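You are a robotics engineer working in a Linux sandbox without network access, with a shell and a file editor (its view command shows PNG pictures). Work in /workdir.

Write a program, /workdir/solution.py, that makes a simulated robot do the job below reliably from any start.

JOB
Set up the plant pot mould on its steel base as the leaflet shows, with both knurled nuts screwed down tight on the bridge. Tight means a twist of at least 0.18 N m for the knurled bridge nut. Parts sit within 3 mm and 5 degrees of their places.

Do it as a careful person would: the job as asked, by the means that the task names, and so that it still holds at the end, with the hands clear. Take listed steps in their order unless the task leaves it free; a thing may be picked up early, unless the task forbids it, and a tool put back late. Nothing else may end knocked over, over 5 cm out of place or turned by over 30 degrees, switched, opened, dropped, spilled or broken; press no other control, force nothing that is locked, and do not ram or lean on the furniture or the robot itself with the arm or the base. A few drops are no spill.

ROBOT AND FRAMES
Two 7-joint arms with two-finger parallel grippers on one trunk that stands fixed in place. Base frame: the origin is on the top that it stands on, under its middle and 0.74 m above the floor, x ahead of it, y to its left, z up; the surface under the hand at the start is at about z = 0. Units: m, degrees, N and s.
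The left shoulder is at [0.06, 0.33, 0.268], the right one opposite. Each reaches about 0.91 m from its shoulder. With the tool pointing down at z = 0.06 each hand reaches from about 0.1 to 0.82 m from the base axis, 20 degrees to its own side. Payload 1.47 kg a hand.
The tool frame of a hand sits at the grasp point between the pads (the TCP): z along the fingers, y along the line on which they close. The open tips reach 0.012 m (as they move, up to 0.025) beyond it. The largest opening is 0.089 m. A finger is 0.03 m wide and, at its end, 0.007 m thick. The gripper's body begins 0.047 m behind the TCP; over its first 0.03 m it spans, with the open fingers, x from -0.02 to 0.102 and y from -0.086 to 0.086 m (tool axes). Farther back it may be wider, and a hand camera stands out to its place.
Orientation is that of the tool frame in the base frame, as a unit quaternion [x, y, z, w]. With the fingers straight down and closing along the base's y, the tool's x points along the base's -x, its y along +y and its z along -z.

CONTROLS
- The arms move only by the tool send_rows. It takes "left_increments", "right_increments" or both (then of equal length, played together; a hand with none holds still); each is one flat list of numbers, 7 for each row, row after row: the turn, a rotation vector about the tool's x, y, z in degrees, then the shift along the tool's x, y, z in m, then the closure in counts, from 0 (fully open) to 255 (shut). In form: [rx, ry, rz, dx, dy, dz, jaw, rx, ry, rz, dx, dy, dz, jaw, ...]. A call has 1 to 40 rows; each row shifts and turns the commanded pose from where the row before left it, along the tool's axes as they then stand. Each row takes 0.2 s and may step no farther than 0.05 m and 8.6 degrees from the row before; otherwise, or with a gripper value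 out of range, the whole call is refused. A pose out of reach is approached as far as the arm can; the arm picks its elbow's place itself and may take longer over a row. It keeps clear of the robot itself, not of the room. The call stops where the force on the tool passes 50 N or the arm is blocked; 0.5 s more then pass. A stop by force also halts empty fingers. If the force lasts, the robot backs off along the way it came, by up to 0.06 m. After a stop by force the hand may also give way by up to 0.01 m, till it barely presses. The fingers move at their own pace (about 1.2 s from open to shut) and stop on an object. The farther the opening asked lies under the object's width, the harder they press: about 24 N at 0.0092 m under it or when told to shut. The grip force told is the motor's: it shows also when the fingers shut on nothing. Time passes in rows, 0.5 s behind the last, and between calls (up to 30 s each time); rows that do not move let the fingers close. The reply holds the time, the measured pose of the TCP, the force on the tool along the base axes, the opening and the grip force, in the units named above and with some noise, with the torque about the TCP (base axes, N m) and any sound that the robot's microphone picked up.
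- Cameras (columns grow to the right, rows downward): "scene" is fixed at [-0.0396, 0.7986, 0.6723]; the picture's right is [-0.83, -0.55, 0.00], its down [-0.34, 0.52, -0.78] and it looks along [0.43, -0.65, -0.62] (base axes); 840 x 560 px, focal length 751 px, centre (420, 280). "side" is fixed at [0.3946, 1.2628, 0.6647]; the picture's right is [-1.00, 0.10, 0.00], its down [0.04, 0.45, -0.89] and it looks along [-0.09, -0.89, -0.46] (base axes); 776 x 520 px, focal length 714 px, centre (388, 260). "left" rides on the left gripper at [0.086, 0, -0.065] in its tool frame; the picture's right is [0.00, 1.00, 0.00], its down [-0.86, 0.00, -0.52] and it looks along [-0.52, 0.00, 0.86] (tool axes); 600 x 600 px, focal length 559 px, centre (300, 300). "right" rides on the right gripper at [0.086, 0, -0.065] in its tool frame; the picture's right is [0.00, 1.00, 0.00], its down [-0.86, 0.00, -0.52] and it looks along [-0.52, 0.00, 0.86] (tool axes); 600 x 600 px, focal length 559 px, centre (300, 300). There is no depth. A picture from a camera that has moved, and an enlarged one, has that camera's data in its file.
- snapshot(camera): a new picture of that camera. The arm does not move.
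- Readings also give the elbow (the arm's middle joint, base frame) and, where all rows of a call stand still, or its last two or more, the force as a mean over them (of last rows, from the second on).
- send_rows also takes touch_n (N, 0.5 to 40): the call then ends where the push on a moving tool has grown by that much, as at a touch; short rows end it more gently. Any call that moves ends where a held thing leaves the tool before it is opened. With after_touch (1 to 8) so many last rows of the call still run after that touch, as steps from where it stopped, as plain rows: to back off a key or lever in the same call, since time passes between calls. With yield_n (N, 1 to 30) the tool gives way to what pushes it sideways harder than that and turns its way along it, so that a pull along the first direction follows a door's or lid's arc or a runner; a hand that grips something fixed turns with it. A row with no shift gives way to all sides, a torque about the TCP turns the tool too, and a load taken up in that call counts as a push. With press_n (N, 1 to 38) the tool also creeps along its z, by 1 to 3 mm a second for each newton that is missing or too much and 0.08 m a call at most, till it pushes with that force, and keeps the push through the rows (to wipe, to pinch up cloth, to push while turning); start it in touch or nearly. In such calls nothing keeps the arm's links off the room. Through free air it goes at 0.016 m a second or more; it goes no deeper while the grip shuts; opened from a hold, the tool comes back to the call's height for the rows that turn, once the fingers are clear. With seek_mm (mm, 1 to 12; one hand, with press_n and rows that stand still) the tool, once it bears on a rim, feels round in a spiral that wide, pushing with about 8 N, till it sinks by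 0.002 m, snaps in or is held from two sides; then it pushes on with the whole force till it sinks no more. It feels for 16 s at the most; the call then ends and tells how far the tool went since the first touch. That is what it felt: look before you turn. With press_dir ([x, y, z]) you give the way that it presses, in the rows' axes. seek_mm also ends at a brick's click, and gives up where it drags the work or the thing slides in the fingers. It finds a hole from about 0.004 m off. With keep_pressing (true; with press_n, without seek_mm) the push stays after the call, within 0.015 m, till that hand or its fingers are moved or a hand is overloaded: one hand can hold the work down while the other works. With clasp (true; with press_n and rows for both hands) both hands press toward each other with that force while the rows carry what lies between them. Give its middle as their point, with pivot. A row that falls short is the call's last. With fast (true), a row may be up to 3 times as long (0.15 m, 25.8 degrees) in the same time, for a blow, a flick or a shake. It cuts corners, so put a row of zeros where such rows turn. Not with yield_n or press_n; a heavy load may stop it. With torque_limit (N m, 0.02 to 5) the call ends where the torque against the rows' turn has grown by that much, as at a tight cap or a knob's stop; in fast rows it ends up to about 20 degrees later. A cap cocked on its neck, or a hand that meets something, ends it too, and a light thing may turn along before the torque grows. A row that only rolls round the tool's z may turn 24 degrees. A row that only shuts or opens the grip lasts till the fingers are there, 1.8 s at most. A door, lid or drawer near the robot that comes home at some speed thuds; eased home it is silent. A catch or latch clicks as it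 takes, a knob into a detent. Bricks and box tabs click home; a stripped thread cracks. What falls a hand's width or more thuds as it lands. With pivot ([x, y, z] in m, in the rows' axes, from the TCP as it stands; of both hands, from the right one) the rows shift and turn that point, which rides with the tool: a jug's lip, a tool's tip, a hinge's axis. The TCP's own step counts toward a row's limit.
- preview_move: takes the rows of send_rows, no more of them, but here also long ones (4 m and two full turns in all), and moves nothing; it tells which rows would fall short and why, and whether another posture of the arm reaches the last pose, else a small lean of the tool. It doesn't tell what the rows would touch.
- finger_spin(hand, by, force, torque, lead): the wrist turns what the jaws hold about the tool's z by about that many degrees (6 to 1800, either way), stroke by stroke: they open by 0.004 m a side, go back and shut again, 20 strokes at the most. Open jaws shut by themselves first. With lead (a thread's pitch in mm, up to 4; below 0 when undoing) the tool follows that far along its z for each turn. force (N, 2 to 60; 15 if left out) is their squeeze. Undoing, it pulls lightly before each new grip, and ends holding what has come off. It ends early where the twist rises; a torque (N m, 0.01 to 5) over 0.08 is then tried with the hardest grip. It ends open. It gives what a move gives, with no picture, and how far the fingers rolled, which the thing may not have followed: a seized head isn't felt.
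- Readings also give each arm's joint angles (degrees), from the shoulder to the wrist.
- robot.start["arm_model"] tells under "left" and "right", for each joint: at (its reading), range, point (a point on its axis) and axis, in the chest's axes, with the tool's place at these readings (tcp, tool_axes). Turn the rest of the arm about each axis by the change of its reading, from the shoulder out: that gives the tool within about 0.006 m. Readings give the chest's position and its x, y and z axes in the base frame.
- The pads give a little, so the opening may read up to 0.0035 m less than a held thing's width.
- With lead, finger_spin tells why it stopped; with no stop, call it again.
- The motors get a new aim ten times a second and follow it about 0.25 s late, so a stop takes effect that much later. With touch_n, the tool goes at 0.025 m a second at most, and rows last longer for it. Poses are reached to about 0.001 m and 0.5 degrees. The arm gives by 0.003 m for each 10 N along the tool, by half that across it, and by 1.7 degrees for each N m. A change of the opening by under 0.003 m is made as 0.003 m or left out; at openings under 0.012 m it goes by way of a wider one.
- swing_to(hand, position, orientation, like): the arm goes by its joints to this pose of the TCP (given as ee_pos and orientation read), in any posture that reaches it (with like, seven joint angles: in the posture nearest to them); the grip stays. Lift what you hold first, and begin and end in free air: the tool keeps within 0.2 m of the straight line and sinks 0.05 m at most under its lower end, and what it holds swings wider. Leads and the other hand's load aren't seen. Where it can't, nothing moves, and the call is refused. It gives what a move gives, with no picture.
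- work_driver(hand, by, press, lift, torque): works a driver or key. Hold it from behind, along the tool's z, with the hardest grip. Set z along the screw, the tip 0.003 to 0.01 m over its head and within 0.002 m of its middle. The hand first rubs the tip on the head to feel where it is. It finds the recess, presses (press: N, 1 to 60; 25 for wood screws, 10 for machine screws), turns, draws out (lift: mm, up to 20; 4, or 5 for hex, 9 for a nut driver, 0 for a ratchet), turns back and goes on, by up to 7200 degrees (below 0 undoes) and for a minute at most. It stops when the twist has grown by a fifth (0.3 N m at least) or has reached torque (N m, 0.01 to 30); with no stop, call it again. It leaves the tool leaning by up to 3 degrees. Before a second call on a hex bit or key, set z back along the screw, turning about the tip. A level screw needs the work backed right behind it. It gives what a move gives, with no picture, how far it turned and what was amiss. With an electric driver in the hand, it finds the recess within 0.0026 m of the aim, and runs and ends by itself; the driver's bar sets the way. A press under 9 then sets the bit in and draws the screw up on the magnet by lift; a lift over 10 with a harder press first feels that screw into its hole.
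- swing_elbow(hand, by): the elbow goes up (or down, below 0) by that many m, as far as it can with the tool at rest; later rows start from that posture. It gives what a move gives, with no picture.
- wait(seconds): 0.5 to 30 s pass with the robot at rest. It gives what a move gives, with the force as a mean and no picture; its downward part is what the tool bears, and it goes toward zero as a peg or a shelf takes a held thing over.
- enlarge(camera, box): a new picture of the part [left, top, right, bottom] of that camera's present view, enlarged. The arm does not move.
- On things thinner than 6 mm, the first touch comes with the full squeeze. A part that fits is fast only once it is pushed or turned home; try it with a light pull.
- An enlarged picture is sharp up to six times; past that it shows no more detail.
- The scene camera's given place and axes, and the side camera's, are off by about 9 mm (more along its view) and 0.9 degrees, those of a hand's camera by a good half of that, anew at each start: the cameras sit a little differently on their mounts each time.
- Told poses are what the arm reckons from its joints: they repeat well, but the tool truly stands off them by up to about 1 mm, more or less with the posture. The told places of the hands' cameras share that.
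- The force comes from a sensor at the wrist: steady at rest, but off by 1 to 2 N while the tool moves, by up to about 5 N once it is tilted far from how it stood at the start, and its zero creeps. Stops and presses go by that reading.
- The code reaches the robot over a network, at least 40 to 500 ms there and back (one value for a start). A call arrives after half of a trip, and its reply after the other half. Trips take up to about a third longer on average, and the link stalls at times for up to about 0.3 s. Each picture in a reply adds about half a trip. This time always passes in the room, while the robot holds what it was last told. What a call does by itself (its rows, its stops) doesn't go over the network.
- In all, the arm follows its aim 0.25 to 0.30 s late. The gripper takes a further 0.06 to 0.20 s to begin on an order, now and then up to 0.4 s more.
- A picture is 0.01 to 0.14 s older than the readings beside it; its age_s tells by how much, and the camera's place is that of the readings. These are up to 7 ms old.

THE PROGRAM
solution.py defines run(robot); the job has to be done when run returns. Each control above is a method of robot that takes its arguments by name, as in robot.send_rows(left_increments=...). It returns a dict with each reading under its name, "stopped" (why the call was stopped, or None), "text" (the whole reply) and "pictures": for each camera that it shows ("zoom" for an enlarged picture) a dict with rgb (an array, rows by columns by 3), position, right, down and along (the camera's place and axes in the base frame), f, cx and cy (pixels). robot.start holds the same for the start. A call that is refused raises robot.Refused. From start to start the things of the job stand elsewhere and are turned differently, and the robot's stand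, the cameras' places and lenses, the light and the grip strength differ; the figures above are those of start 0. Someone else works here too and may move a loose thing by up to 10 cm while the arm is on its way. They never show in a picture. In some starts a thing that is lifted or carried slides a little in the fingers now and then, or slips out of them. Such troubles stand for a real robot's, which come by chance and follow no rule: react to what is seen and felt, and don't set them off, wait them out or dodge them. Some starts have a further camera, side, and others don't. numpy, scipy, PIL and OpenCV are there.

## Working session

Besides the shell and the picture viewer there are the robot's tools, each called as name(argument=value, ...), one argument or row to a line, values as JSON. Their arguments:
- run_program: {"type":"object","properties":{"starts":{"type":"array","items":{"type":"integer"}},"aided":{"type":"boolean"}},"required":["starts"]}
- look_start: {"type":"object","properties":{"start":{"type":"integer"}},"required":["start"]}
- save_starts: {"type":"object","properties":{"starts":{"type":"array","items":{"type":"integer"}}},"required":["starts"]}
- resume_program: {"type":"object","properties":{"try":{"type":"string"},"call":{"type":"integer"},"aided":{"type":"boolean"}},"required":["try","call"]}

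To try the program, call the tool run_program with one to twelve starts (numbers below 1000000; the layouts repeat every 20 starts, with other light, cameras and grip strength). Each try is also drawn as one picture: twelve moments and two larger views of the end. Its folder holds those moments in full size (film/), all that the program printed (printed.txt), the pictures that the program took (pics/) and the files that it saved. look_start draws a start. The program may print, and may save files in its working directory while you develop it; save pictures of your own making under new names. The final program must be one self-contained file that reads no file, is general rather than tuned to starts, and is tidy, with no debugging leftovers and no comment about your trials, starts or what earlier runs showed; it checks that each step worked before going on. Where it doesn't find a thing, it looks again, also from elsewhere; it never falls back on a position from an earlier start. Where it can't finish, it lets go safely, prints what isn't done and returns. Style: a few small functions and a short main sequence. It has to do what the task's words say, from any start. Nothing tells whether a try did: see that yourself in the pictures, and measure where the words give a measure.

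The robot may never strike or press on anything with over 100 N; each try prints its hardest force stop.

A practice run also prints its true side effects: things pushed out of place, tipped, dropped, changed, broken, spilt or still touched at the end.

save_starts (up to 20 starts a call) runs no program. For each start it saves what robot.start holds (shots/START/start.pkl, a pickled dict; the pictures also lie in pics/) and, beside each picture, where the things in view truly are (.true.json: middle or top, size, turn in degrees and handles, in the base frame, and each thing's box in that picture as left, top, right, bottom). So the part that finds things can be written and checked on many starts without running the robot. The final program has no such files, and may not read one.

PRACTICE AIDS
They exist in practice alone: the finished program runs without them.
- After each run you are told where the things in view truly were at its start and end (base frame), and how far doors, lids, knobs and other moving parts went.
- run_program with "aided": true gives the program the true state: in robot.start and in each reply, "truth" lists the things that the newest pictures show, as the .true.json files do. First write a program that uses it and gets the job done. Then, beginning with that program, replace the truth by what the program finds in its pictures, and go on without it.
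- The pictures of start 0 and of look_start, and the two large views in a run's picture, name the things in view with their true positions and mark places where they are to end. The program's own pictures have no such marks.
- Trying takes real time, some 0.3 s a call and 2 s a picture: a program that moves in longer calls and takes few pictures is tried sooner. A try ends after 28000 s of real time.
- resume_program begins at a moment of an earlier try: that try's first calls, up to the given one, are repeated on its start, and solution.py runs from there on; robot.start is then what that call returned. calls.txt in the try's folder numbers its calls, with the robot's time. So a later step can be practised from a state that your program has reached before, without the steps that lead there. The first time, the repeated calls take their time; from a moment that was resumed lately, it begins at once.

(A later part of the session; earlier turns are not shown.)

```bash
cd /workdir; cat src/b_vision.py
```

```text
# ---------------------------------------------------------------- seeing

def axes_of(picture):
    return Rotation.from_matrix(np.c_[picture["right"], picture["down"], picture["along"]]).as_matrix()


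class View:
    """One picture by a hand's camera."""

    def __init__(self, picture, arm):
        self.arm, self.tool, self.fingers = arm, arm.pose, fingers_shape(arm.gap)
        self.frame = pose(arm.pose[:3, 3])      # the camera's told axes, at the TCP
        self.frame[:3, :3] = axes_of(picture)
        self.focus, self.centre = picture["f"], np.array([picture["cx"], picture["cy"]]) - 0.5
        smooth = cv2.GaussianBlur(picture["rgb"].astype(np.float32), (0, 0), 1.0)
        self.colours = smooth / np.median(smooth[:400], axis=(0, 1))
        self.image = self.colours @ np.float32([[0.3, 0.4, 0.3], [1.5, -1.5, 0], [0, -1.5, 1.5]]).T    # shade and hue
        self.maps = {}

    @property
    def camera(self):
        return self.frame @ self.arm.mount

    def pixels(self, points):
        seen = apply(inv(self.camera), points)
        return seen[..., :2] / seen[..., 2:].clip(0.01) * self.focus + self.centre

    def scale(self, T):
        """Pixels to the metre at T."""
        return self.focus / distance(self.camera, T)

    def shows(self, points):
        """Which of the points lie in the picture and not behind the fingers."""
        to_tool = inv(self.tool)
        behind = self.fingers.hides(apply(to_tool, points), apply(to_tool, self.camera[:3, 3]), MM)
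        return (abs(self.pixels(points) - self.centre) < self.centre - 6).all(1) & ~behind

    def hidden(self, points, things, margin):
        """Which of the points lie in or behind the things."""
        hidden = np.zeros(len(points), bool)
        for thing in things:
            hidden |= thing.shape.hides(apply(inv(thing.pose), points), apply(inv(thing.pose), self.camera[:3, 3]), margin)
        return hidden

    def outline(self, shape, T, others=None):
        """Edge points of a shape at T and the edges' normals in the picture; given the other things, only those seen."""
        points, tangents = shape.edges(apply(inv(T), self.camera[:3, 3]))
        points, tangents = apply(T, points), tangents @ T[:3, :3].T
        if others is not None:
            seen = self.shows(points) & ~self.hidden(points, others, -0.3 * MM)
            points, tangents = points[seen], tangents[seen]
        along = self.pixels(points + tangents * MM) - self.pixels(points)
        return points, along[:, ::-1] * (1, -1) / (norm(along, axis=1, keepdims=True) + 1e-9)

    def ridges(self, spread):
        """For eight directions, how surely an edge across that direction lies within spread pixels."""
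        if spread not in self.maps:
            dx, dy = (cv2.Sobel(self.image, -1, *order, scale=1 / 8) for order in ((1, 0), (0, 1)))
            slopes = np.array([norm(dx * np.cos(a) + dy * np.sin(a), axis=2) for a in np.arange(8) * np.pi / 8])
            soft = np.array([cv2.blur(slope, (9, 9)) for slope in slopes])
            strength = (slopes - np.maximum(2 * np.roll(slopes, 4, 0), soft) - 0.002).clip(0)
            disc = cv2.getStructuringElement(cv2.MORPH_ELLIPSE, (2 * spread + 1,) * 2)
            self.maps[spread] = np.array([cv2.blur(cv2.dilate(s / (s + 0.006), disc), (spread + 1 | 1,) * 2)
                                          for s in strength.astype(np.float32)])
        return self.maps[spread]

    def tint(self, colour):
        """How well each pixel suits a colour."""
        if colour not in self.maps:
            r, g, b = np.moveaxis(np.log((self.colours + 0.2) / 1.2), 2, 0)
            grey = 0.22 - np.maximum(abs(r - g), abs(b - g))
            suits = {"pink": np.minimum(r - g - 0.2, b - g + 0.08), "blue": b - r - 0.25,
                     "brass": np.minimum(r - b - 0.3, g - b - 0.15), "dark": np.minimum(grey, -0.15 - g),
                     "white": np.minimum(grey, g + 0.05), "any": np.ones_like(g)}[colour]
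            self.maps[colour] = (0.5 + suits / 0.1).clip(0, 1)
        return self.maps[colour]

    def near(self, colour, points):
        """Which of the points have the colour around them in the picture."""
        size = round(0.07 * self.scale(pose(points.mean(0))))
        around = cv2.blur(self.tint(colour).astype(np.float32), (size, size))
        return cv2.remap(around, self.pixels(points)[None].astype(np.float32), None, cv2.INTER_NEAREST)[0] > 0.05

    def rate(self, thing, T, shifts, spread, others=None):
        """How well the thing, at T moved by each of the shifts, explains the picture: from 0 to 1."""
        def mean_of(maps, layers, points, unseen):
            u, v = np.moveaxis(self.pixels(points + shifts[:, None]).round().astype(int), 2, 0)
            inside = (np.minimum(u, v) >= 0) & (u < maps.shape[2]) & (v < maps.shape[1])
            return np.where(inside, maps[layers, v * inside, u * inside], unseen).sum(1) / (len(points) + 1)
        points, normals = self.outline(thing.shape, T, others)
        some = slice(None, None, len(points) // 90 + 1)
        layers = np.round(np.arctan2(normals[some, 1], normals[some, 0]) * 8 / np.pi).astype(int) % 8
        rating = mean_of(self.ridges(max(1, round(spread * self.scale(T)))), layers, points[some], 0.2)
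        if others is None and thing.colour != "any":
            rating *= mean_of(self.tint(thing.colour)[None], 0, apply(T, thing.body), 0.5)
        return rating

    def colour_share(self, thing, T, others):
        """How much of what should be seen of a thing at T has its colour."""
        points = apply(T, thing.body)
        u, v = self.pixels(points[self.shows(points) & ~self.hidden(points, others, 0)]).astype(int).T
        return min(1, (self.tint(thing.colour)[v, u].sum() + 1) / (0.6 * len(u) + 1))

    def offsets(self, points, normals, reach):
        """How many pixels along its normal the likeliest edge lies from each point, and how strong it is."""
        steps = np.arange(-reach - 4.5, reach + 4.6, 0.5)
        across = self.pixels(points)[:, None] + steps[:, None] * normals[:, None]
        along = normals[:, None, ::-1] * (1, -1)
        profile = np.mean([cv2.remap(self.image, (across + k * along).astype(np.float32), None, cv2.INTER_CUBIC,
                                     borderMode=cv2.BORDER_REPLICATE) for k in (-3, -1.5, 0, 1.5, 3)], axis=0)
        slope = norm(profile[:, 2:] - profile[:, :-2], axis=2)
        a, b, c, steps = slope[:, 6:-8], slope[:, 7:-7], slope[:, 8:-6], steps[8:-8]
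        sharp = ((b > a) & (b >= c)) * (b - np.minimum(slope[:, :-14], slope[:, 14:])).clip(0)
        best = np.arange(len(points)), (sharp / (sharp + 0.05) * np.exp(-(steps / reach) ** 2)).argmax(1)
        a, b, c, sharp = a[best], b[best], c[best], sharp[best]
        return steps[best[1]] + 0.25 * (a - c) / np.minimum(a - 2 * b + c, -1e-9) * (sharp > 0), sharp

    def matches(self, shape, T, reach, others):
        """Seen edge points of a shape at T, each with its offset in pixels, its weight and d offset / d point."""
        points, normals = self.outline(shape, T, others)
        if not len(points):
            return points, np.zeros(0), np.zeros(0), points
        reach = max(2.0, reach * self.scale(T))
        offsets, strength = self.offsets(points, normals, reach)
        weights = strength ** 2 / (strength ** 2 + 0.02 ** 2) / (1 + (3 * offsets / reach) ** 2) ** 2
        rates = np.transpose([((self.pixels(points + 1e-5 * e) - self.pixels(points)) * normals).sum(1) / 1e-5
                              for e in np.eye(3)])
        return points, offsets, weights, rates


def twist_rates(frame, points, rates):
    """How the points' offsets change as they shift (m) and turn (degrees) with a frame, in its own axes."""
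    return np.c_[rates @ frame[:3, :3], np.radians(np.cross(points - frame[:3, 3], rates)) @ frame[:3, :3]]


def twist_of(T):
    return np.r_[T[:3, 3], turn_of(T)]


def fit(views, shape, expected, leeway, others=(), reach=2 * MM, pivot=np.eye(4)):
    """Refine a pose till the shape's edges lie on those of the views.

    leeway is how far it may well lie from the expected pose: three shifts (mm) and three turns of the pivot.
    Also gives the share of the edges that agree, in the direction in which the fewest do.
    """
    frame, stiffness = expected @ pivot, 1 / np.square(np.multiply(leeway, (MM, MM, MM, 1, 1, 1)))
    for reach in np.geomspace(reach, MM, 10):
        H, g = np.diag(stiffness), -stiffness * twist_of(inv(expected @ pivot) @ frame)
        agreeing, seen = np.eye(2), 2 * np.eye(2)
        for view in views:
            points, offsets, weights, rates = view.matches(shape, frame @ inv(pivot), reach, others)
            across = rates[:, :2] / norm(rates[:, :2], axis=1, keepdims=True).clip(1e-9)
            agreeing, seen = agreeing + across.T * (weights > 0.2) @ across, seen + across.T @ across
            J = twist_rates(frame, points, rates)
            weights = weights / (2 + 0.3 * norm(rates * MM, axis=1) ** 2)      # neighbours share their errors
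            H, g = H + J.T * weights @ J, g + J.T * weights @ offsets
        step = np.linalg.solve(H, g)
        frame = frame @ pose(step[:3], step[3:])
    return frame @ inv(pivot), eigh(agreeing, seen)[0][0]


def grid(reach, step, axes=np.eye(3)[:2]):
    """Shifts along two axes, up to reach either way."""
    ticks = [np.arange(-r, r + step / 2, step) for r in np.broadcast_to(reach, 2)]
    return np.array(list(itertools.product(*ticks))) @ axes


def best_of(views, thing, poses, shifts, step, others=None, favour=1):
    """The best rating of these poses under these shifts, and its pose."""
    ratings = np.array([sum(view.rate(thing, T, shifts, step / 2, others) for view in views) for T in poses]) * favour
    turn, shift = np.unravel_index(ratings.argmax(), ratings.shape)
    return ratings.max(), pose(shifts[shift]) @ poses[turn]


def scan(view, thing, stances, middle, reach, step=5 * MM):
    """Where a thing may rest in one of these stances within reach of a point, as (rating, pose)."""
    patches = np.ceil(np.broadcast_to(reach, 2) / 0.05).astype(int)
    shifts, found = grid(reach / patches, step), []
    for patch in np.ndindex(*patches):
        T = pose((*middle + reach * ((2 * np.array(patch) + 1) / patches - 1), thing.levels[0]))
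        places = apply(T, shifts + (0, 0, thing.middle[2]))
        likely = shifts[view.shows(places) & view.near(thing.colour, places)]
        if len(likely):
            found += [best_of([view], thing, [T @ stance], likely, step) for stance in stances]
    return found


def leading(found, count):
    """The best few of (rating, pose, ...), no two of them much the same."""
    kept = []
    for option in sorted(found, key=lambda option: -option[0]):
        if len(kept) < count and all(distance(option[1], k[1]) > 0.01 or norm(option[1] - k[1]) > 0.6
                                     or option[2:] != k[2:] for k in kept):
            kept.append(option)
    return kept


def ground_under(T, others):
    """The frame in which a thing at T stands upright: over the base, which may lean, it is the base's."""
    bases = [other.pose for other in others if other.name == "base"]
    return next((B @ rise(-BOARD) for B in bases if (abs((inv(B) @ T)[:2, 3]) < (0.1, 0.052)).all()), np.eye(4))


def sharpen(view, thing, T, others):
    """The best pose close to T, in steps of a millimetre, at one of the heights and leans at which the thing may rest."""
    turns = np.linspace(-0.75, 0.75, 7) * thing.yaws.step if len(thing.yaws) > 1 else [0]
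    ground, options = ground_under(T, others), []
    local = inv(ground) @ T
    ray = apply(local, thing.middle) - apply(inv(ground), view.camera[:3, 3])
    for level, lean in itertools.product(thing.levels, thing.leans):
        if abs(level - local[2, 3]) < 0.022:
            resting = ground @ pose(local[:3, 3] + ray / ray[2] * (level - local[2, 3]), (0, lean, 0))
            poses = [resting @ spin(yaw_of(local) + turn) for turn in turns]
            rating, best = best_of([view], thing, poses, grid(6 * MM, MM), MM, others)
            options.append((rating * (1 if level == thing.levels[0] and not lean else 0.93), best))
    return max(options, key=lambda option: option[0], default=(0, T))[1]


def at_rest(thing, T, others):
    """The nearest pose to T in which a thing can stand."""
    ground = ground_under(T, others)
    local = inv(ground) @ T
    level = min(thing.levels, key=lambda level: abs(level - local[2, 3]))
    return ground @ at_height(local if any(thing.leans) else upright(local), level)


def credit(views, thing, T, others):
    """How far the colours bear out a thing at T; not at all where it would be inside something else."""
    if any((other.shape.gaps(apply(inv(other.pose) @ T, thing.body)) < 0).mean() > 0.35 for other in others):
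        return 0
    return np.mean([view.colour_share(thing, T, others) for view in views])


def settle(view, thing, T, others):
    """How well the thing suits the view near T, and its pose there."""
    still = fit([view], thing.shape, at_rest(thing, T, others), [0.5, 0.5, 0.5, 0.3, 0.3, 0.3], others)
    moved = fit([view], thing.shape, sharpen(view, thing, T, others), thing.leeway, others)
    T, share = still if still[1] > moved[1] - 0.05 else moved
    return share * credit([view], thing, T, others), T


def climb(views, thing, T):
    """Turn and shift a rough pose, in ever smaller steps, toward a better rating."""
    cube = np.array(list(itertools.product((-1, 0, 1), repeat=3)))
    levers = norm(np.cross(thing.shape.corners[:, None] - thing.middle, np.eye(3)), axis=2).max(0)
    ways = cube if len(thing.yaws) > 1 else cube[cube[:, 2] == 0]
    for step in np.array((6, 6, 6, 4, 4, 2)) * MM:
        turns = [T @ pose(thing.middle, turn) @ pose(-thing.middle) for turn in ways * np.degrees(step / levers)]
        T = best_of(views, thing, turns, cube * step / 2, step)[1]
    return T


def lie_of(views, thing, place, others):
    """How well a thing suits views from several sides, whichever way up it lies near a place, and its pose."""
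    shifts = np.vstack([grid(0.024, 0.006) + (0, 0, z) for z in (0, BOARD, 2 * BOARD)])
    options = []
    for stances in thing.falls:
        for _, T in leading([best_of(views, thing, [pose((*place, 0)) @ S], shifts, 0.006) for S in stances], 3):
            T, share = fit(views, thing.shape, climb(views, thing, T), [5, 5, 5, 10, 10, 10], others, 3 * MM)
            quality = share * credit(views, thing, T, others)
            afloat = min(abs(thing.shape.lowest(T) - level) for level in thing.levels)
            options.append((quality * (1 + np.exp(-(afloat / 0.004) ** 2)), quality, T))
    return max(options, key=lambda option: option[0])[1:]


def in_hand(view, part, grasp, others):
    """How a held part lies in the fingers, in which it may have slid or swung: the tool's pose in its frame."""
    swings = [view.tool @ pose((0, 0, 0.015), (0, a, 0)) @ rise(-0.015) @ inv(grasp) for a in range(-24, 25, 3)]
    slides = grid(0.012, MM, view.tool[:3, [0, 2]].T)
    favour = 1 - 0.004 * abs(np.arange(-24, 25, 3))[:, None] - 5 * norm(slides, axis=1)
    slid = best_of([view], part, swings, slides, MM, others, favour)[1]
    still = fit([view], part.shape, view.tool @ inv(grasp), [0.7, 0.5, 0.4, 0.3, 0.5, 0.3], others, pivot=grasp)
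    moved = fit([view], part.shape, slid, [2, 0.5, 2, 0.3, 3, 0.3], others, pivot=grasp)
    T, share = still if still[1] > moved[1] - 0.05 else moved
    if share < 0.3:
        raise Trouble(f"the {part.name} can't be made out in the fingers")
    return inv(T) @ view.tool
```

```bash
cd /workdir; cat src/c_arm.py
```

```text
# ---------------------------------------------------------------- arms

WALL = -0.5             # the right arm keeps this side of the wall beside it
TRAVEL = 0.27           # height of an empty hand between places
CARRY = 0.145           # height of a carried part's underside: just over the base's studs


class Arm:
    def __init__(self, robot, side):
        self.robot, self.side, self.model = robot, side, robot.start["arm_model"][side]
        self.chest = np.array(robot.start["chest position"])
        self.shoulder = self.chest + self.model["point"][0]
        self.load = self.grasp = self.width = None      # the part held, the tool's pose in it, and the grip's width
        self.closure, self.calibrated = 0, False
        self.read(robot.start)
        self.aim = self.pose
        picture = robot.start["pictures"][side]
        self.mount = pose((picture["position"] - self.pose[:3, 3]) @ axes_of(picture))      # the camera's, in a view's frame

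    def read(self, reply):
        self.pose = pose(reply[self.side + "_ee_pos"])
        self.pose[:3, :3] = Rotation.from_quat(reply[self.side + "_orientation"]).as_matrix()
        self.gap = reply[self.side + "_finger_gap"]
        self.joints = np.array(reply[self.side + "_joint angles"])
        if self.load and self.gap < self.width - 4 * MM:
            lost, self.load, self.aim = self.load, None, self.pose
            lost.pose = None
            self.release()
            raise Trouble(f"the {lost.name} isn't in the fingers")
        return reply

    def forward(self, joints):
        """The tool's pose, and a point and the axis of each joint, at these joint angles."""
        T, points, axes = pose(self.chest), [], []
        for point, axis, angle in zip(self.model["point"], np.array(self.model["axis"]), joints - self.model["at"]):
            points.append(apply(T, point))
            axes.append(T[:3, :3] @ axis)
            T = T @ pose(point, axis * angle) @ pose(np.negative(point))
        tool = pose(self.model["tcp"])
        tool[:3, :3] = np.transpose(self.model["tool_axes"])
        return T @ tool, np.array(points), np.array(axes)

    def radius(self, T):
        return norm(T[:2, 3] - self.shoulder[:2])

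    def posture(self, T):
        """Joint angles for the tool pose T with the elbow up and tucked in; None where there are none."""
        x, y = T[:2, 3] - self.shoulder[:2]
        bearing = np.degrees(np.arctan2(y, x)) * np.sign(self.model["axis"][0][2])
        for swivel in (0, 15, 30, 45, 60):
            joints = np.array([bearing - swivel, 0, swivel, 110, 0, 70, 0.0])
            now, _, axes = self.forward(joints)
            joints[6] = turn_of(T @ inv(now)) @ axes[6]
            for _ in range(25):
                now, points, axes = self.forward(joints)
                miss = np.r_[T[:3, 3] - now[:3, 3], 0.3 * np.radians(turn_of(T @ inv(now)))]
                if norm(miss) < 0.3 * MM:
                    break
                J = np.c_[np.cross(axes, now[:3, 3] - points), 0.3 * axes].T * (1, 1, 0, 1, 1, 1, 1)
                step = np.linalg.solve(J.T @ J + 1e-4 * np.eye(7), J.T @ miss)
                joints += np.degrees(step * min(1, 0.4 / abs(step).max()))
            joints[6] = (joints[6] + 180) % 360 - 180
            if norm(miss) >= 0.3 * MM or not 28 < joints[3] < 179.5 or joints[5] < 15 or abs(joints[6]) > 172:
                return None
            housing = points[3][1] - 0.113 * abs(axes[3][1]) - 0.045 * norm(axes[3][[0, 2]])
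            if housing > WALL + 0.035:
                return joints
        return None

    def joints_for(self, T):
        joints = self.posture(T)
        if joints is None:
            raise Trouble(f"the {self.side} arm can't reach {T[:3, 3].round(3)}")
        return joints

    def swing(self, T):
        joints = self.joints_for(T)
        try:
            reply = self.read(self.robot.swing_to(hand=self.side, position=T[:3, 3].tolist(), like=joints.tolist(),
                                                  orientation=Rotation.from_matrix(T[:3, :3]).as_quat().tolist()))
        except self.robot.Refused as why:
            raise Trouble(f"the {self.side} arm can't swing to {T[:3, 3].round(3)}: {why}") from None
        self.aim = self.pose if reply["stopped"] else T
        if reply["stopped"]:
            raise Trouble(reply["stopped"])

    def send(self, rows, **options):
        return self.read(self.robot.send_rows(**{self.side + "_increments": [float(v) for v in rows]}, **options))

    def move(self, T, step=0.03, **options):
        """Go straight to T; returns why the move was stopped, or None."""
        change = inv(self.aim) @ T
        shift, turn = change[:3, 3], turn_of(change)
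        n = int(np.clip(np.ceil(max(norm(shift) / step, norm(turn) / 8)), 1, 40))
        rows = [v for i in range(n) for v in (*turn / n, *apply(pose(turn=-turn * i / n), shift / n), self.closure)]
        stopped = self.send(rows, **options)["stopped"]
        if stopped and "row's line" in stopped:
            part = (inv(self.aim) @ self.pose)[:3, 3] @ shift / max(shift @ shift, 1e-12)
            self.aim = blend(self.aim, T, part)
        else:
            self.aim = self.pose if stopped or "press_n" in options or distance(self.pose, T) > 4 * MM else T
        return stopped

    def set_gap(self, gap):
        self.closure = round(255 * np.clip(1 - gap / WIDEST, 0, 1))
        self.send([0] * 6 + [self.closure])

    def take(self, part, grasp, width):
        self.set_gap(0)
        self.load, self.grasp, self.width, part.taken_at = part, grasp, self.gap, part.pose
        if not 0.8 * width < self.gap < width + 4 * MM:
            self.release()
            raise Trouble(f"the fingers didn't close properly on the {part.name}")

    def release(self):
        """Let go and draw back from what was held."""
        if self.load:
            self.load.pose, self.load = self.pose @ inv(self.grasp), None
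        if self.closure == 255:
            self.set_gap(opening_for(self.gap))
        self.move(self.aim @ rise(-0.04), step=0.008)

    def look(self):
        self.read(self.robot.wait(seconds=0.5))
        self.aim = self.pose
        return View(self.robot.snapshot(camera=self.side)["pictures"][self.side], self)

    def over(self, radius, bearing, height):
        """The tool's pose at a radius and bearing from the shoulder, with the camera on the far side."""
        return pose((*self.shoulder[:2], 0)) @ spin(bearing) @ pose((radius, 0, height)) @ spin(180) @ DOWN

    def facing(self, T, nearest=0.0):
        """The same for the place of T, or as near to it as that radius allows."""
        x, y = T[:2, 3] - self.shoulder[:2]
        return self.over(max(np.hypot(x, y), nearest), np.degrees(np.arctan2(y, x)), T[2, 3])

    def clear(self, T):
        """The tool's pose above T at which nothing is in the way."""
        if self.load:
            return rise(CARRY - self.load.shape.lowest(T @ inv(self.grasp))) @ T
        return at_height(T, TRAVEL)

    def lift(self):
        if self.aim[2, 3] < self.clear(self.aim)[2, 3] - 0.005:
            self.move(self.clear(self.aim), step=0.02)

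    def carry(self, T):
        """Take the load to T at an even height and pace, turning the way that the joints can."""
        start, change = self.joints, self.joints_for(T) - self.joints
        stages = int(abs(change).max() // 60) + 1 + (norm(self.aim - T) > 0.1)
        for goal in [self.clear(self.forward(start + change * n / stages)[0]) for n in range(1, stages)] + [T]:
            if self.move(goal, step=0.02):
                raise Trouble(f"the {self.side} arm was stopped on its way")

    def lower(self, T, step=0.02, touch=8):
        """Go to T by feel; returns by how much a touch, or the arm's reach, kept the tool short of it."""
        self.move(T, step, touch_n=touch)
        return 0 if self.aim is T else distance(self.pose, T)
```

```bash
cd /workdir; sed -n 1,330p src/d_task.py
```

```text
# ---------------------------------------------------------------- the parts

THREAD = 0.007          # how far a nut goes down its stud
ROUND = range(0, 360, 30)


def seat(x, z, yaws):
    """A place on the base, as all the poses that are the same to its part."""
    return [pose((x * MM, 0, z * MM)) @ spin(yaw) for yaw in yaws]


SEATS = {"half": [seat(0, 10, [0]), seat(0, 10, [180])], "collar": [seat(0, 44, (0, 180))],
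         "core": [seat(0, 22, ROUND)], "bridge": [seat(0, 88, (0, 180))],
         "nut": [seat(75, 100, ROUND), seat(-75, 100, ROUND)]}

# The offsets from its seat (mm) at which a part's aim is checked on its way in.
WAY_IN = {"half": [(0, 4, 126), (0, 4, 64), (0, 3, 8)], "collar": [(0, 0, 92), (0, 0, 30)],
          "core": [(0, 0, 114), (0, 0, 50), (0, 0, 14)], "bridge": [(0, 35, 48), (0, 0, 27)],
          "nut": [(0, 0, 36), (0, 0, 14)]}


# How a part may come to rest when it is dropped, as turns about its x and y.
FALLS = {"half": [(90, 0), (-90, 0), (0, 90), (0, -90), (180, 0)], "collar": [(20, 0), (0, 20)], "core": [(90, 0)],
         "bridge": [(45, 0), (90, 0)], "nut": [(45, 0), (90, 0), (135, 0), (180, 0)]}

# Where else it can be gripped then: a point between the pads, the turns that bring y onto the closing line, the width.
ALONG_X, ALONG_Y, ALONG_Z = [(0, 0, 90), (0, 0, -90)], [(0, 0, 0), (0, 0, 180)], [(90, 0, 0), (-90, 0, 0)]
ACROSS = [(0, 0, yaw) for yaw in ROUND]
GRIPS = {"half": [((0, 18, 26), ALONG_X, 64), ((26, 18, 26), ALONG_Y, 36), ((-26, 18, 26), ALONG_Y, 36)],
         "collar": [((0, 0, 8), ALONG_Y, 82), ((46, 0, 8), ALONG_Y, 20), ((-46, 0, 8), ALONG_Y, 20)],
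         "core": [((0, 0, 42), ACROSS, 36)], "nut": [((0, 0, 7), ACROSS, 28)],
         "bridge": [((x, 0, 7), ALONG_Y, 24) for x in (0, 35, -35)] + [((20, y, 6), ALONG_Z, 12) for y in (6, -6)]}


class Thing:
    """What a thing looks like and how it is held: the fingertips' place and gap (mm), and the hand's yaws."""

    def __init__(self, name, shape, colour, yaws, spot=(0, 0, 0), width=30, holds=(), levels=(BOARD, 0)):
        self.name, self.shape, self.colour, self.yaws = name, shape, colour, yaws
        self.width, self.leans, self.pose, self.taken_at = width * MM, [0], None, None
        self.leeway = [3, 3, 0.7, 0.7, 0.7, 3]
        self.levels = list(levels) + [BOARD + seats[0][2, 3] for seats in SEATS.get(name, ())[:1]]
        self.grasps = [pose(np.array(spot) * MM) @ rise(tip_reach(self.width)) @ spin(yaw) @ DOWN for yaw in holds]
        inside = shape.cloud[shape.gaps(shape.cloud) < -0.9 * MM]
        self.middle, self.body = inside.mean(0), np.random.default_rng(0).permutation(inside)[:30]
        self.falls = [[self.resting(spin(yaw) @ pose(turn=(*fall, 0))) for yaw in range(0, 360, yaws.step)]
                      for fall in [(0, 0)] + FALLS.get(name, [])]

    def resting(self, T):
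        """The thing turned like T, at rest on the plane z = 0 with its middle over the origin."""
        return pose((*-apply(T, self.middle)[:2], -self.shape.lowest(T))) @ T

    def keep_way_round(self):
        """From now on, don't look for it with its two ends swapped."""
        yaw = round(yaw_of(self.pose))
        self.yaws = range(yaw - 40, yaw + 41, self.yaws.step)


def the_parts():
    """The loose parts in the leaflet's order."""
    def half():
        return Thing("half", half_shape(), "pink", range(0, 360, 10), (0, 20, 36), 58, (90, 270))

    def nut():
        return Thing("nut", nut_shape(), "brass", range(0, 1, 30), (0, 0, 2.5), 28, ROUND, (BOARD, 0, BOARD + 0.1 + THREAD))
    return [half(), half(),
            Thing("collar", collar_shape(), "blue", range(0, 180, 6), (0, 0, 3), 82, (0, 180)),
            Thing("core", core_shape(), "white", range(0, 1, 10), (0, 0, 48), 16, ROUND),
            Thing("bridge", bridge_shape(), "dark", range(0, 180, 4), (0, 0, 2), 24, (0, 180), (BOARD + 0.01, BOARD, 0)),
            nut(), nut()]


# ---------------------------------------------------------------- the work place

class Bench:
    """The two arms and where everything stands."""

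    def __init__(self, robot):
        self.arms = [Arm(robot, "left"), Arm(robot, "right")]
        self.board = Thing("board", board_shape(), "any", range(0, 1, 360))
        self.base = Thing("base", base_shape(), "any", range(0, 180, 4), (0, 0, 11.5), 10, range(45, 360, 90), [BOARD])
        self.base.leans = (0, -1.5, -3, -4.5)      # it may hang over the board's near edge
        self.parts = the_parts()
        self.loose, self.seats = list(self.parts), {name: list(seats) for name, seats in SEATS.items()}
        columns = [((0, 0), 45, 0)] + [(arm.shoulder[:2], 65, 0) for arm in self.arms]
        columns += [(arm.shoulder[:2] - (0, 0.07 * np.sign(arm.shoulder[1])), 50, 210) for arm in self.arms]
        wall = grid(0.3, 0.02, np.eye(3)[::2]) + (0.3, WALL, 0.3)
        self.fixed = np.vstack([wall] + [circle(0, z, r, 32) * MM + (*foot, 0)
                                         for foot, r, low in columns for z in range(low, 350, 20)])
        self.errand, self.setbacks = None, []       # the arm and pose last gone for, and those that ended in trouble

    def others(self, thing):
        return [t for t in [self.base] + self.loose if t is not thing and t.pose is not None]

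    def obstacles(self, thing):
        return np.vstack([apply(t.pose, t.shape.cloud) for t in self.others(thing) + [self.board]] + [self.fixed])

    def handy(self, T, spare=0.0):
        """Whether T lies well within the reach of both hands."""
        return all(0.255 + spare < arm.radius(T) < 0.61 - spare for arm in self.arms)

    def over_floor(self, points):
        """How high the lowest of the points is over the board, or over the table beside it."""
        x, y, z = apply(inv(self.board.pose), points).T
        return (z + BOARD * ((abs(x) > 0.173) | (abs(y) > 0.403))).min()

    def free_spot(self, thing, stances, near, suits):
        """The spot on the board nearest to a pose that suits and leaves the thing room; a handy one if there is any."""
        obstacles = self.obstacles(thing)
        spots = [pose(apply(self.board.pose, shift)) for shift in grid((0.12, 0.3), 0.01)]
        for spot in sorted(spots, key=lambda spot: distance(spot, near) + (not self.handy(spot, 0.01))):
            around = obstacles[norm(obstacles - spot[:3, 3], axis=1) < 0.2]
            for T in (spot @ stance for stance in stances):
                if thing.shape.gaps(apply(inv(T), around)).min(initial=1) > 0.028 and suits(T):
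                    return T
        raise Trouble(f"there is no room for the {thing.name}")

    def park(self, arm, room_for=None):
        """Stand an arm aside: the left one turns outward unless the other is or has to come close to its foot."""
        right = [T for T in (self.arms[1].aim, room_for) if T is not None]
        outward = arm.side == "left" and min(map(arm.radius, right)) > 0.29
        T = arm.over(0.37, 35, 0.33) if outward else arm.over(0.45 if arm.side == "left" else 0.37, 0, 0.33)
        if distance(arm.aim, T) > 0.01:
            arm.lift()
            arm.swing(T)

    def go_to(self, arm, T):
        """Bring a hand to a pose that is clear of everything, with the other arm out of its way."""
        self.errand = arm, T
        self.park(self.arms[arm is self.arms[0]], T)
        arm.lift()
        (arm.carry if arm.load else arm.swing)(T)

    def burden(self, arm, T, thing, rolls=(0,), width=None):
        """How awkward it is to hold a thing at the tool pose T and roll it; infinite where it can't be done."""
        hand = hand_shape(opening_for(width or thing.width))
        cramped = arm.radius(T @ rise(-0.2)) < 0.21 or arm.side == "left" and T[1, 3] < -0.15
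        if cramped or arm.radius(T) > 0.675 or self.over_floor(apply(T, hand.cloud)) < 1.5 * MM:
            return np.inf
        joints = arm.posture(T)
        if joints is None or joints[6] + max(rolls) > 172 or arm.posture(at_height(T, TRAVEL)) is None:
            return np.inf
        obstacles, wrist = self.obstacles(thing), arm.forward(joints)[1][5]
        around = apply(inv(T), obstacles)
        around = around[norm(around[:, :2], axis=1) < 0.13]
        room = min(wrist[2] - 0.09, norm(obstacles[obstacles[:, 2] < 0.13] - wrist, axis=1).min() - 0.07,
                   *(hand.gaps(apply(spin(-roll), around)).min(initial=1) for roll in rolls))
        squeeze = np.inf if room < MM else 4 * max(0, 1 - room / 0.012)
        doubt = sum(4 / (1 + norm(turn_of(inv(T) @ F)) / 15) for other, F in self.setbacks
                    if other is arm and norm((T - F)[:2, 3]) < 0.05)
        return ((arm.radius(T @ rise(-0.2)) - 0.42) / 0.2) ** 2 + (joints[6] / 140) ** 4 + squeeze + doubt

    def best_seat(self, arm, part, grasp):
        """The least awkward free seat for a part held like this: (burden, pose on the base)."""
        rolls = (0, 45, 90) if part.name == "nut" else (0,)
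        return min(((self.burden(arm, self.base.pose @ T @ grasp, part, rolls), T)
                    for seats in self.seats[part.name] for T in seats), key=lambda option: option[0])

    def nearest_seat(self, part):
        """The number of the free seat that a part lies nearest to, that seat, and the part's pose in it."""
        return min(((n, T, inv(self.base.pose @ T) @ part.pose) for n, seats in enumerate(self.seats[part.name])
                    for T in seats), key=lambda option: norm(option[2] - np.eye(4)))

    def seated(self, part):
        """Whether a part is in a seat, or a nut on its way there."""
        error = self.nearest_seat(part)[2]
        return norm(error[:2, 3]) < 8 * MM and abs(error[2, 3]) < THREAD + 4 * MM and tilt_of(error) < 5

    def stands(self, part):
        error = inv(at_rest(part, part.pose, self.others(part))) @ part.pose
        return abs(error[2, 3]) < 4 * MM and tilt_of(error) < 5


# ---------------------------------------------------------------- finding things

CLEAR, PLAUSIBLE = 0.33, 0.27      # how well a thing has to suit a view: anywhere, and where it is expected
WORK_PLACE = np.array([(0.34, 0.1), (0.2, 0.5)])      # its middle, and how far it extends either way
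TABLE = np.array([(0.3, 0.075), (0.275, 0.575)])        # the same for where a dropped part may get to
GLANCES = (0, 40, -40)  # turns of the hand for one look at the work place after another


def overview(bench, arm, turn):
    """Pictures of this arm's side of the work place."""
    for y in (0.42, 0.18) if arm.side == "left" else (-0.15, 0.06):
        bench.go_to(arm, pose((0.47, y, 0.33)) @ spin(180 + turn) @ DOWN)
        if arm.closure and not arm.load:
            arm.set_gap(WIDEST)
        yield arm.look()


def look_round(bench, arm, part, T):
    """Pictures from three sides, as the hand rolls about the tool pose T."""
    bench.go_to(arm, at_height(T @ spin(-120), max(T[2, 3], TRAVEL)))
    arm.set_gap(opening_for(part.width))
    for roll in (-120, 0, 120):
        if arm.move(T @ spin(roll)):
            raise Trouble(f"the hand was stopped over the {part.name}")
        yield arm.look()


def candidates(bench, thing, views, stances, middle, reach):
    """Likely places for a thing, other than where its twin is seen, as (rating, pose, view)."""
    twins = [t for t in bench.parts if t.name == thing.name and t is not thing and t.pose is not None]
    return [(rating, T, view) for view in views for rating, T in scan(view, thing, stances, middle, reach)
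            if rating > 0.3 and view.hidden(apply(T, thing.body), twins, 3 * MM).mean() < 0.5]


def confirm(bench, thing, found):
    """Take the best of the (rating, pose, view) for an upright thing's pose, if it bears a closer look."""
    tried = [(*settle(view, thing, T, bench.others(thing)), rating) for rating, T, view in found]
    quality, T, _ = max(tried, key=lambda t: t[0] * t[2], default=(0, None, 0))
    if quality > CLEAR:
        thing.pose = T
    return quality > CLEAR


def guess(thing, views, poses):
    return [(0.8, T, view) for T in poses for view in views if view.shows(apply(T, thing.body)).mean() > 0.7]


def find(bench, thing, views, middle, reach, poses=()):
    """Search the views for an upright thing within reach of a point and at the given poses; tells whether it is there."""
    found = candidates(bench, thing, views, [spin(yaw) for yaw in thing.yaws], middle, reach)
    return confirm(bench, thing, leading(found, 6) + guess(thing, views, poses))


def examine(bench, part, T):
    """See from close by whether a part is near T, and how it lies."""
    place, looks = pose(apply(T, part.middle)), []
    for arm, slant, away in itertools.product(bench.arms, (0, 20, -20, -40), (0.13, 0.06)[:1 + (part.name == "nut")]):
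        T = arm.facing(place) @ pose(turn=(0, slant, 0)) @ rise(-away)
        cost = np.inf if arm.load else bench.burden(arm, T, part, range(-120, 121, 30))
        looks.append((cost + abs(slant) / 10 + away * 100, arm, T))
    cost, arm, T = min(looks, key=lambda look: look[0])
    part.pose = None
    if cost < np.inf:
        quality, T = lie_of(list(look_round(bench, arm, part, T)), part, place[:2, 3], bench.others(part))
        if part.name in ("collar", "bridge") and tilt_of(T) > 90:      # these are the same either way up
            T = T @ pose(part.middle, (180, 0, 0)) @ pose(-part.middle)
        part.pose = T if quality > PLAUSIBLE else None
    return part.pose is not None


def search(bench, part, views):
    """Find a loose part. One that isn't seen standing, or of a kind that has been handled, may have fallen over."""
    seats = [bench.base.pose @ seats[0] for seats in bench.seats[part.name]] if part is bench.loose[0] else []
    if find(bench, part, views, *WORK_PLACE, seats):
        handled = any(other.name == part.name and other.taken_at is not None for other in bench.loose)
        if not handled or bench.seated(part) or examine(bench, part, part.pose):
            return True
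    found, places = candidates(bench, part, views, sum(part.falls, []), *TABLE), []
    for _, T, _ in sorted(found, key=lambda option: -option[0]):
        if all(distance(T, place) > 0.07 for place in places):
            places.append(T)
    return any(examine(bench, part, T) for T in places[:3])


def locate(bench, view, thing):
    """Bring a thing's pose up to date."""
    quality, T = settle(view, thing, thing.pose, bench.others(thing))
    if quality < PLAUSIBLE:
        raise Trouble(f"the {thing.name} isn't where it was")
    thing.pose = T


def calibrate(bench, arm):
    """Learn how a camera truly sits: seen from three sides, a part's mean place lies on the tool's axis."""
    part = the_parts()[0]
    part.levels = [BOARD + z * MM for z in (0, -5, 5, -10, 10, -15, 15)]      # its distance is not known yet
    part.leeway = [15, 15, 15, 1, 1, 5]
    if not any(find(bench, part, [view], np.array((0.33, view.tool[1, 3])), 0.24)
               for turn in GLANCES for view in overview(bench, arm, turn)):
        raise Trouble(f"the {arm.side} camera sees no mould half")
    middle = arm.facing(part.pose, 0.25)
    seen, true, views = [], [], []
    for height in (0.3, 0.15):
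        for view in look_round(bench, arm, part, at_height(middle, height)):
            if not find(bench, part, [view], middle[:2, 3], 0.05):
                raise Trouble("the half isn't where it was")
            for _ in range(2):
                part.pose = fit([view], part.shape, part.pose, part.leeway)[0]
            part.keep_way_round()
            views.append(view)
            seen.append((inv(view.camera) @ part.pose)[:3, 3])
        centre = (*np.mean([view.tool[:2, 3] for view in views[-3:]], axis=0), BOARD)
        true += [apply(inv(view.frame), centre) for view in views[-3:]]
    seen_means, true_means = (np.reshape(points, (2, 3, 3)).mean(1) for points in (seen, true))
    axis = np.cross(*((far - near) / norm(far - near) for far, near in (seen_means, true_means)))
    mount = pose(true_means[1], np.degrees(axis)) @ pose(-seen_means[1])
    places = np.array([apply(view.frame @ mount, point) for view, point in zip(views, seen)])
    if np.ptp(places[:, :2], axis=0).max() > 2.5 * MM:
        raise Trouble(f"the {arm.side} camera's pictures disagree")
    arm.mount, arm.calibrated = mount, True


def survey(bench):
    """Find the board, the base and all loose parts but a held one; looks again from elsewhere where need be."""
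    rounds = ([view for arm in bench.arms for view in overview(bench, arm, turn)] for turn in GLANCES)
    views, board, base = next(rounds), bench.board, bench.base
    poses = [pose((*WORK_PLACE[0], BOARD)) @ spin(a) for a in range(-6, 7, 2)]
    T = best_of(views, board, poses, grid((0.08, 0.2), 0.008), 0.008)[1]
    board.pose = at_height(fit(views, board.shape, T, [10, 10, 1, 0.1, 0.1, 2], reach=8 * MM)[0], BOARD)
    for part in bench.loose:
        if part.pose is not None and not (bench.stands(part) and confirm(bench, part, guess(part, views, [part.pose]))):
            part.pose = None

    def found(thing):
        if thing is base:
            return find(bench, base, views, *WORK_PLACE, [] if base.pose is None else [base.pose])
        return thing.pose is not None or any(thing is arm.load for arm in bench.arms) or search(bench, thing, views)
    for thing in [base] + bench.loose:
        while not found(thing):
            more = next(rounds, None)
            if not more:
                raise Trouble(f"the {thing.name} can't be seen")
            views += more
    base.keep_way_round()


# ---------------------------------------------------------------- handling the parts

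TILTS = np.array([pose(turn=(x, y, 0)) @ DOWN for x in range(-45, 46, 3) for y in range(-60, 61, 3)
                  if np.hypot(x, y) < 61])      # of the hand


def choose_grasp(bench, part):
    """The arm and grasp that suit both picking a part up and, if there is one such, seating it."""
    options = []
```

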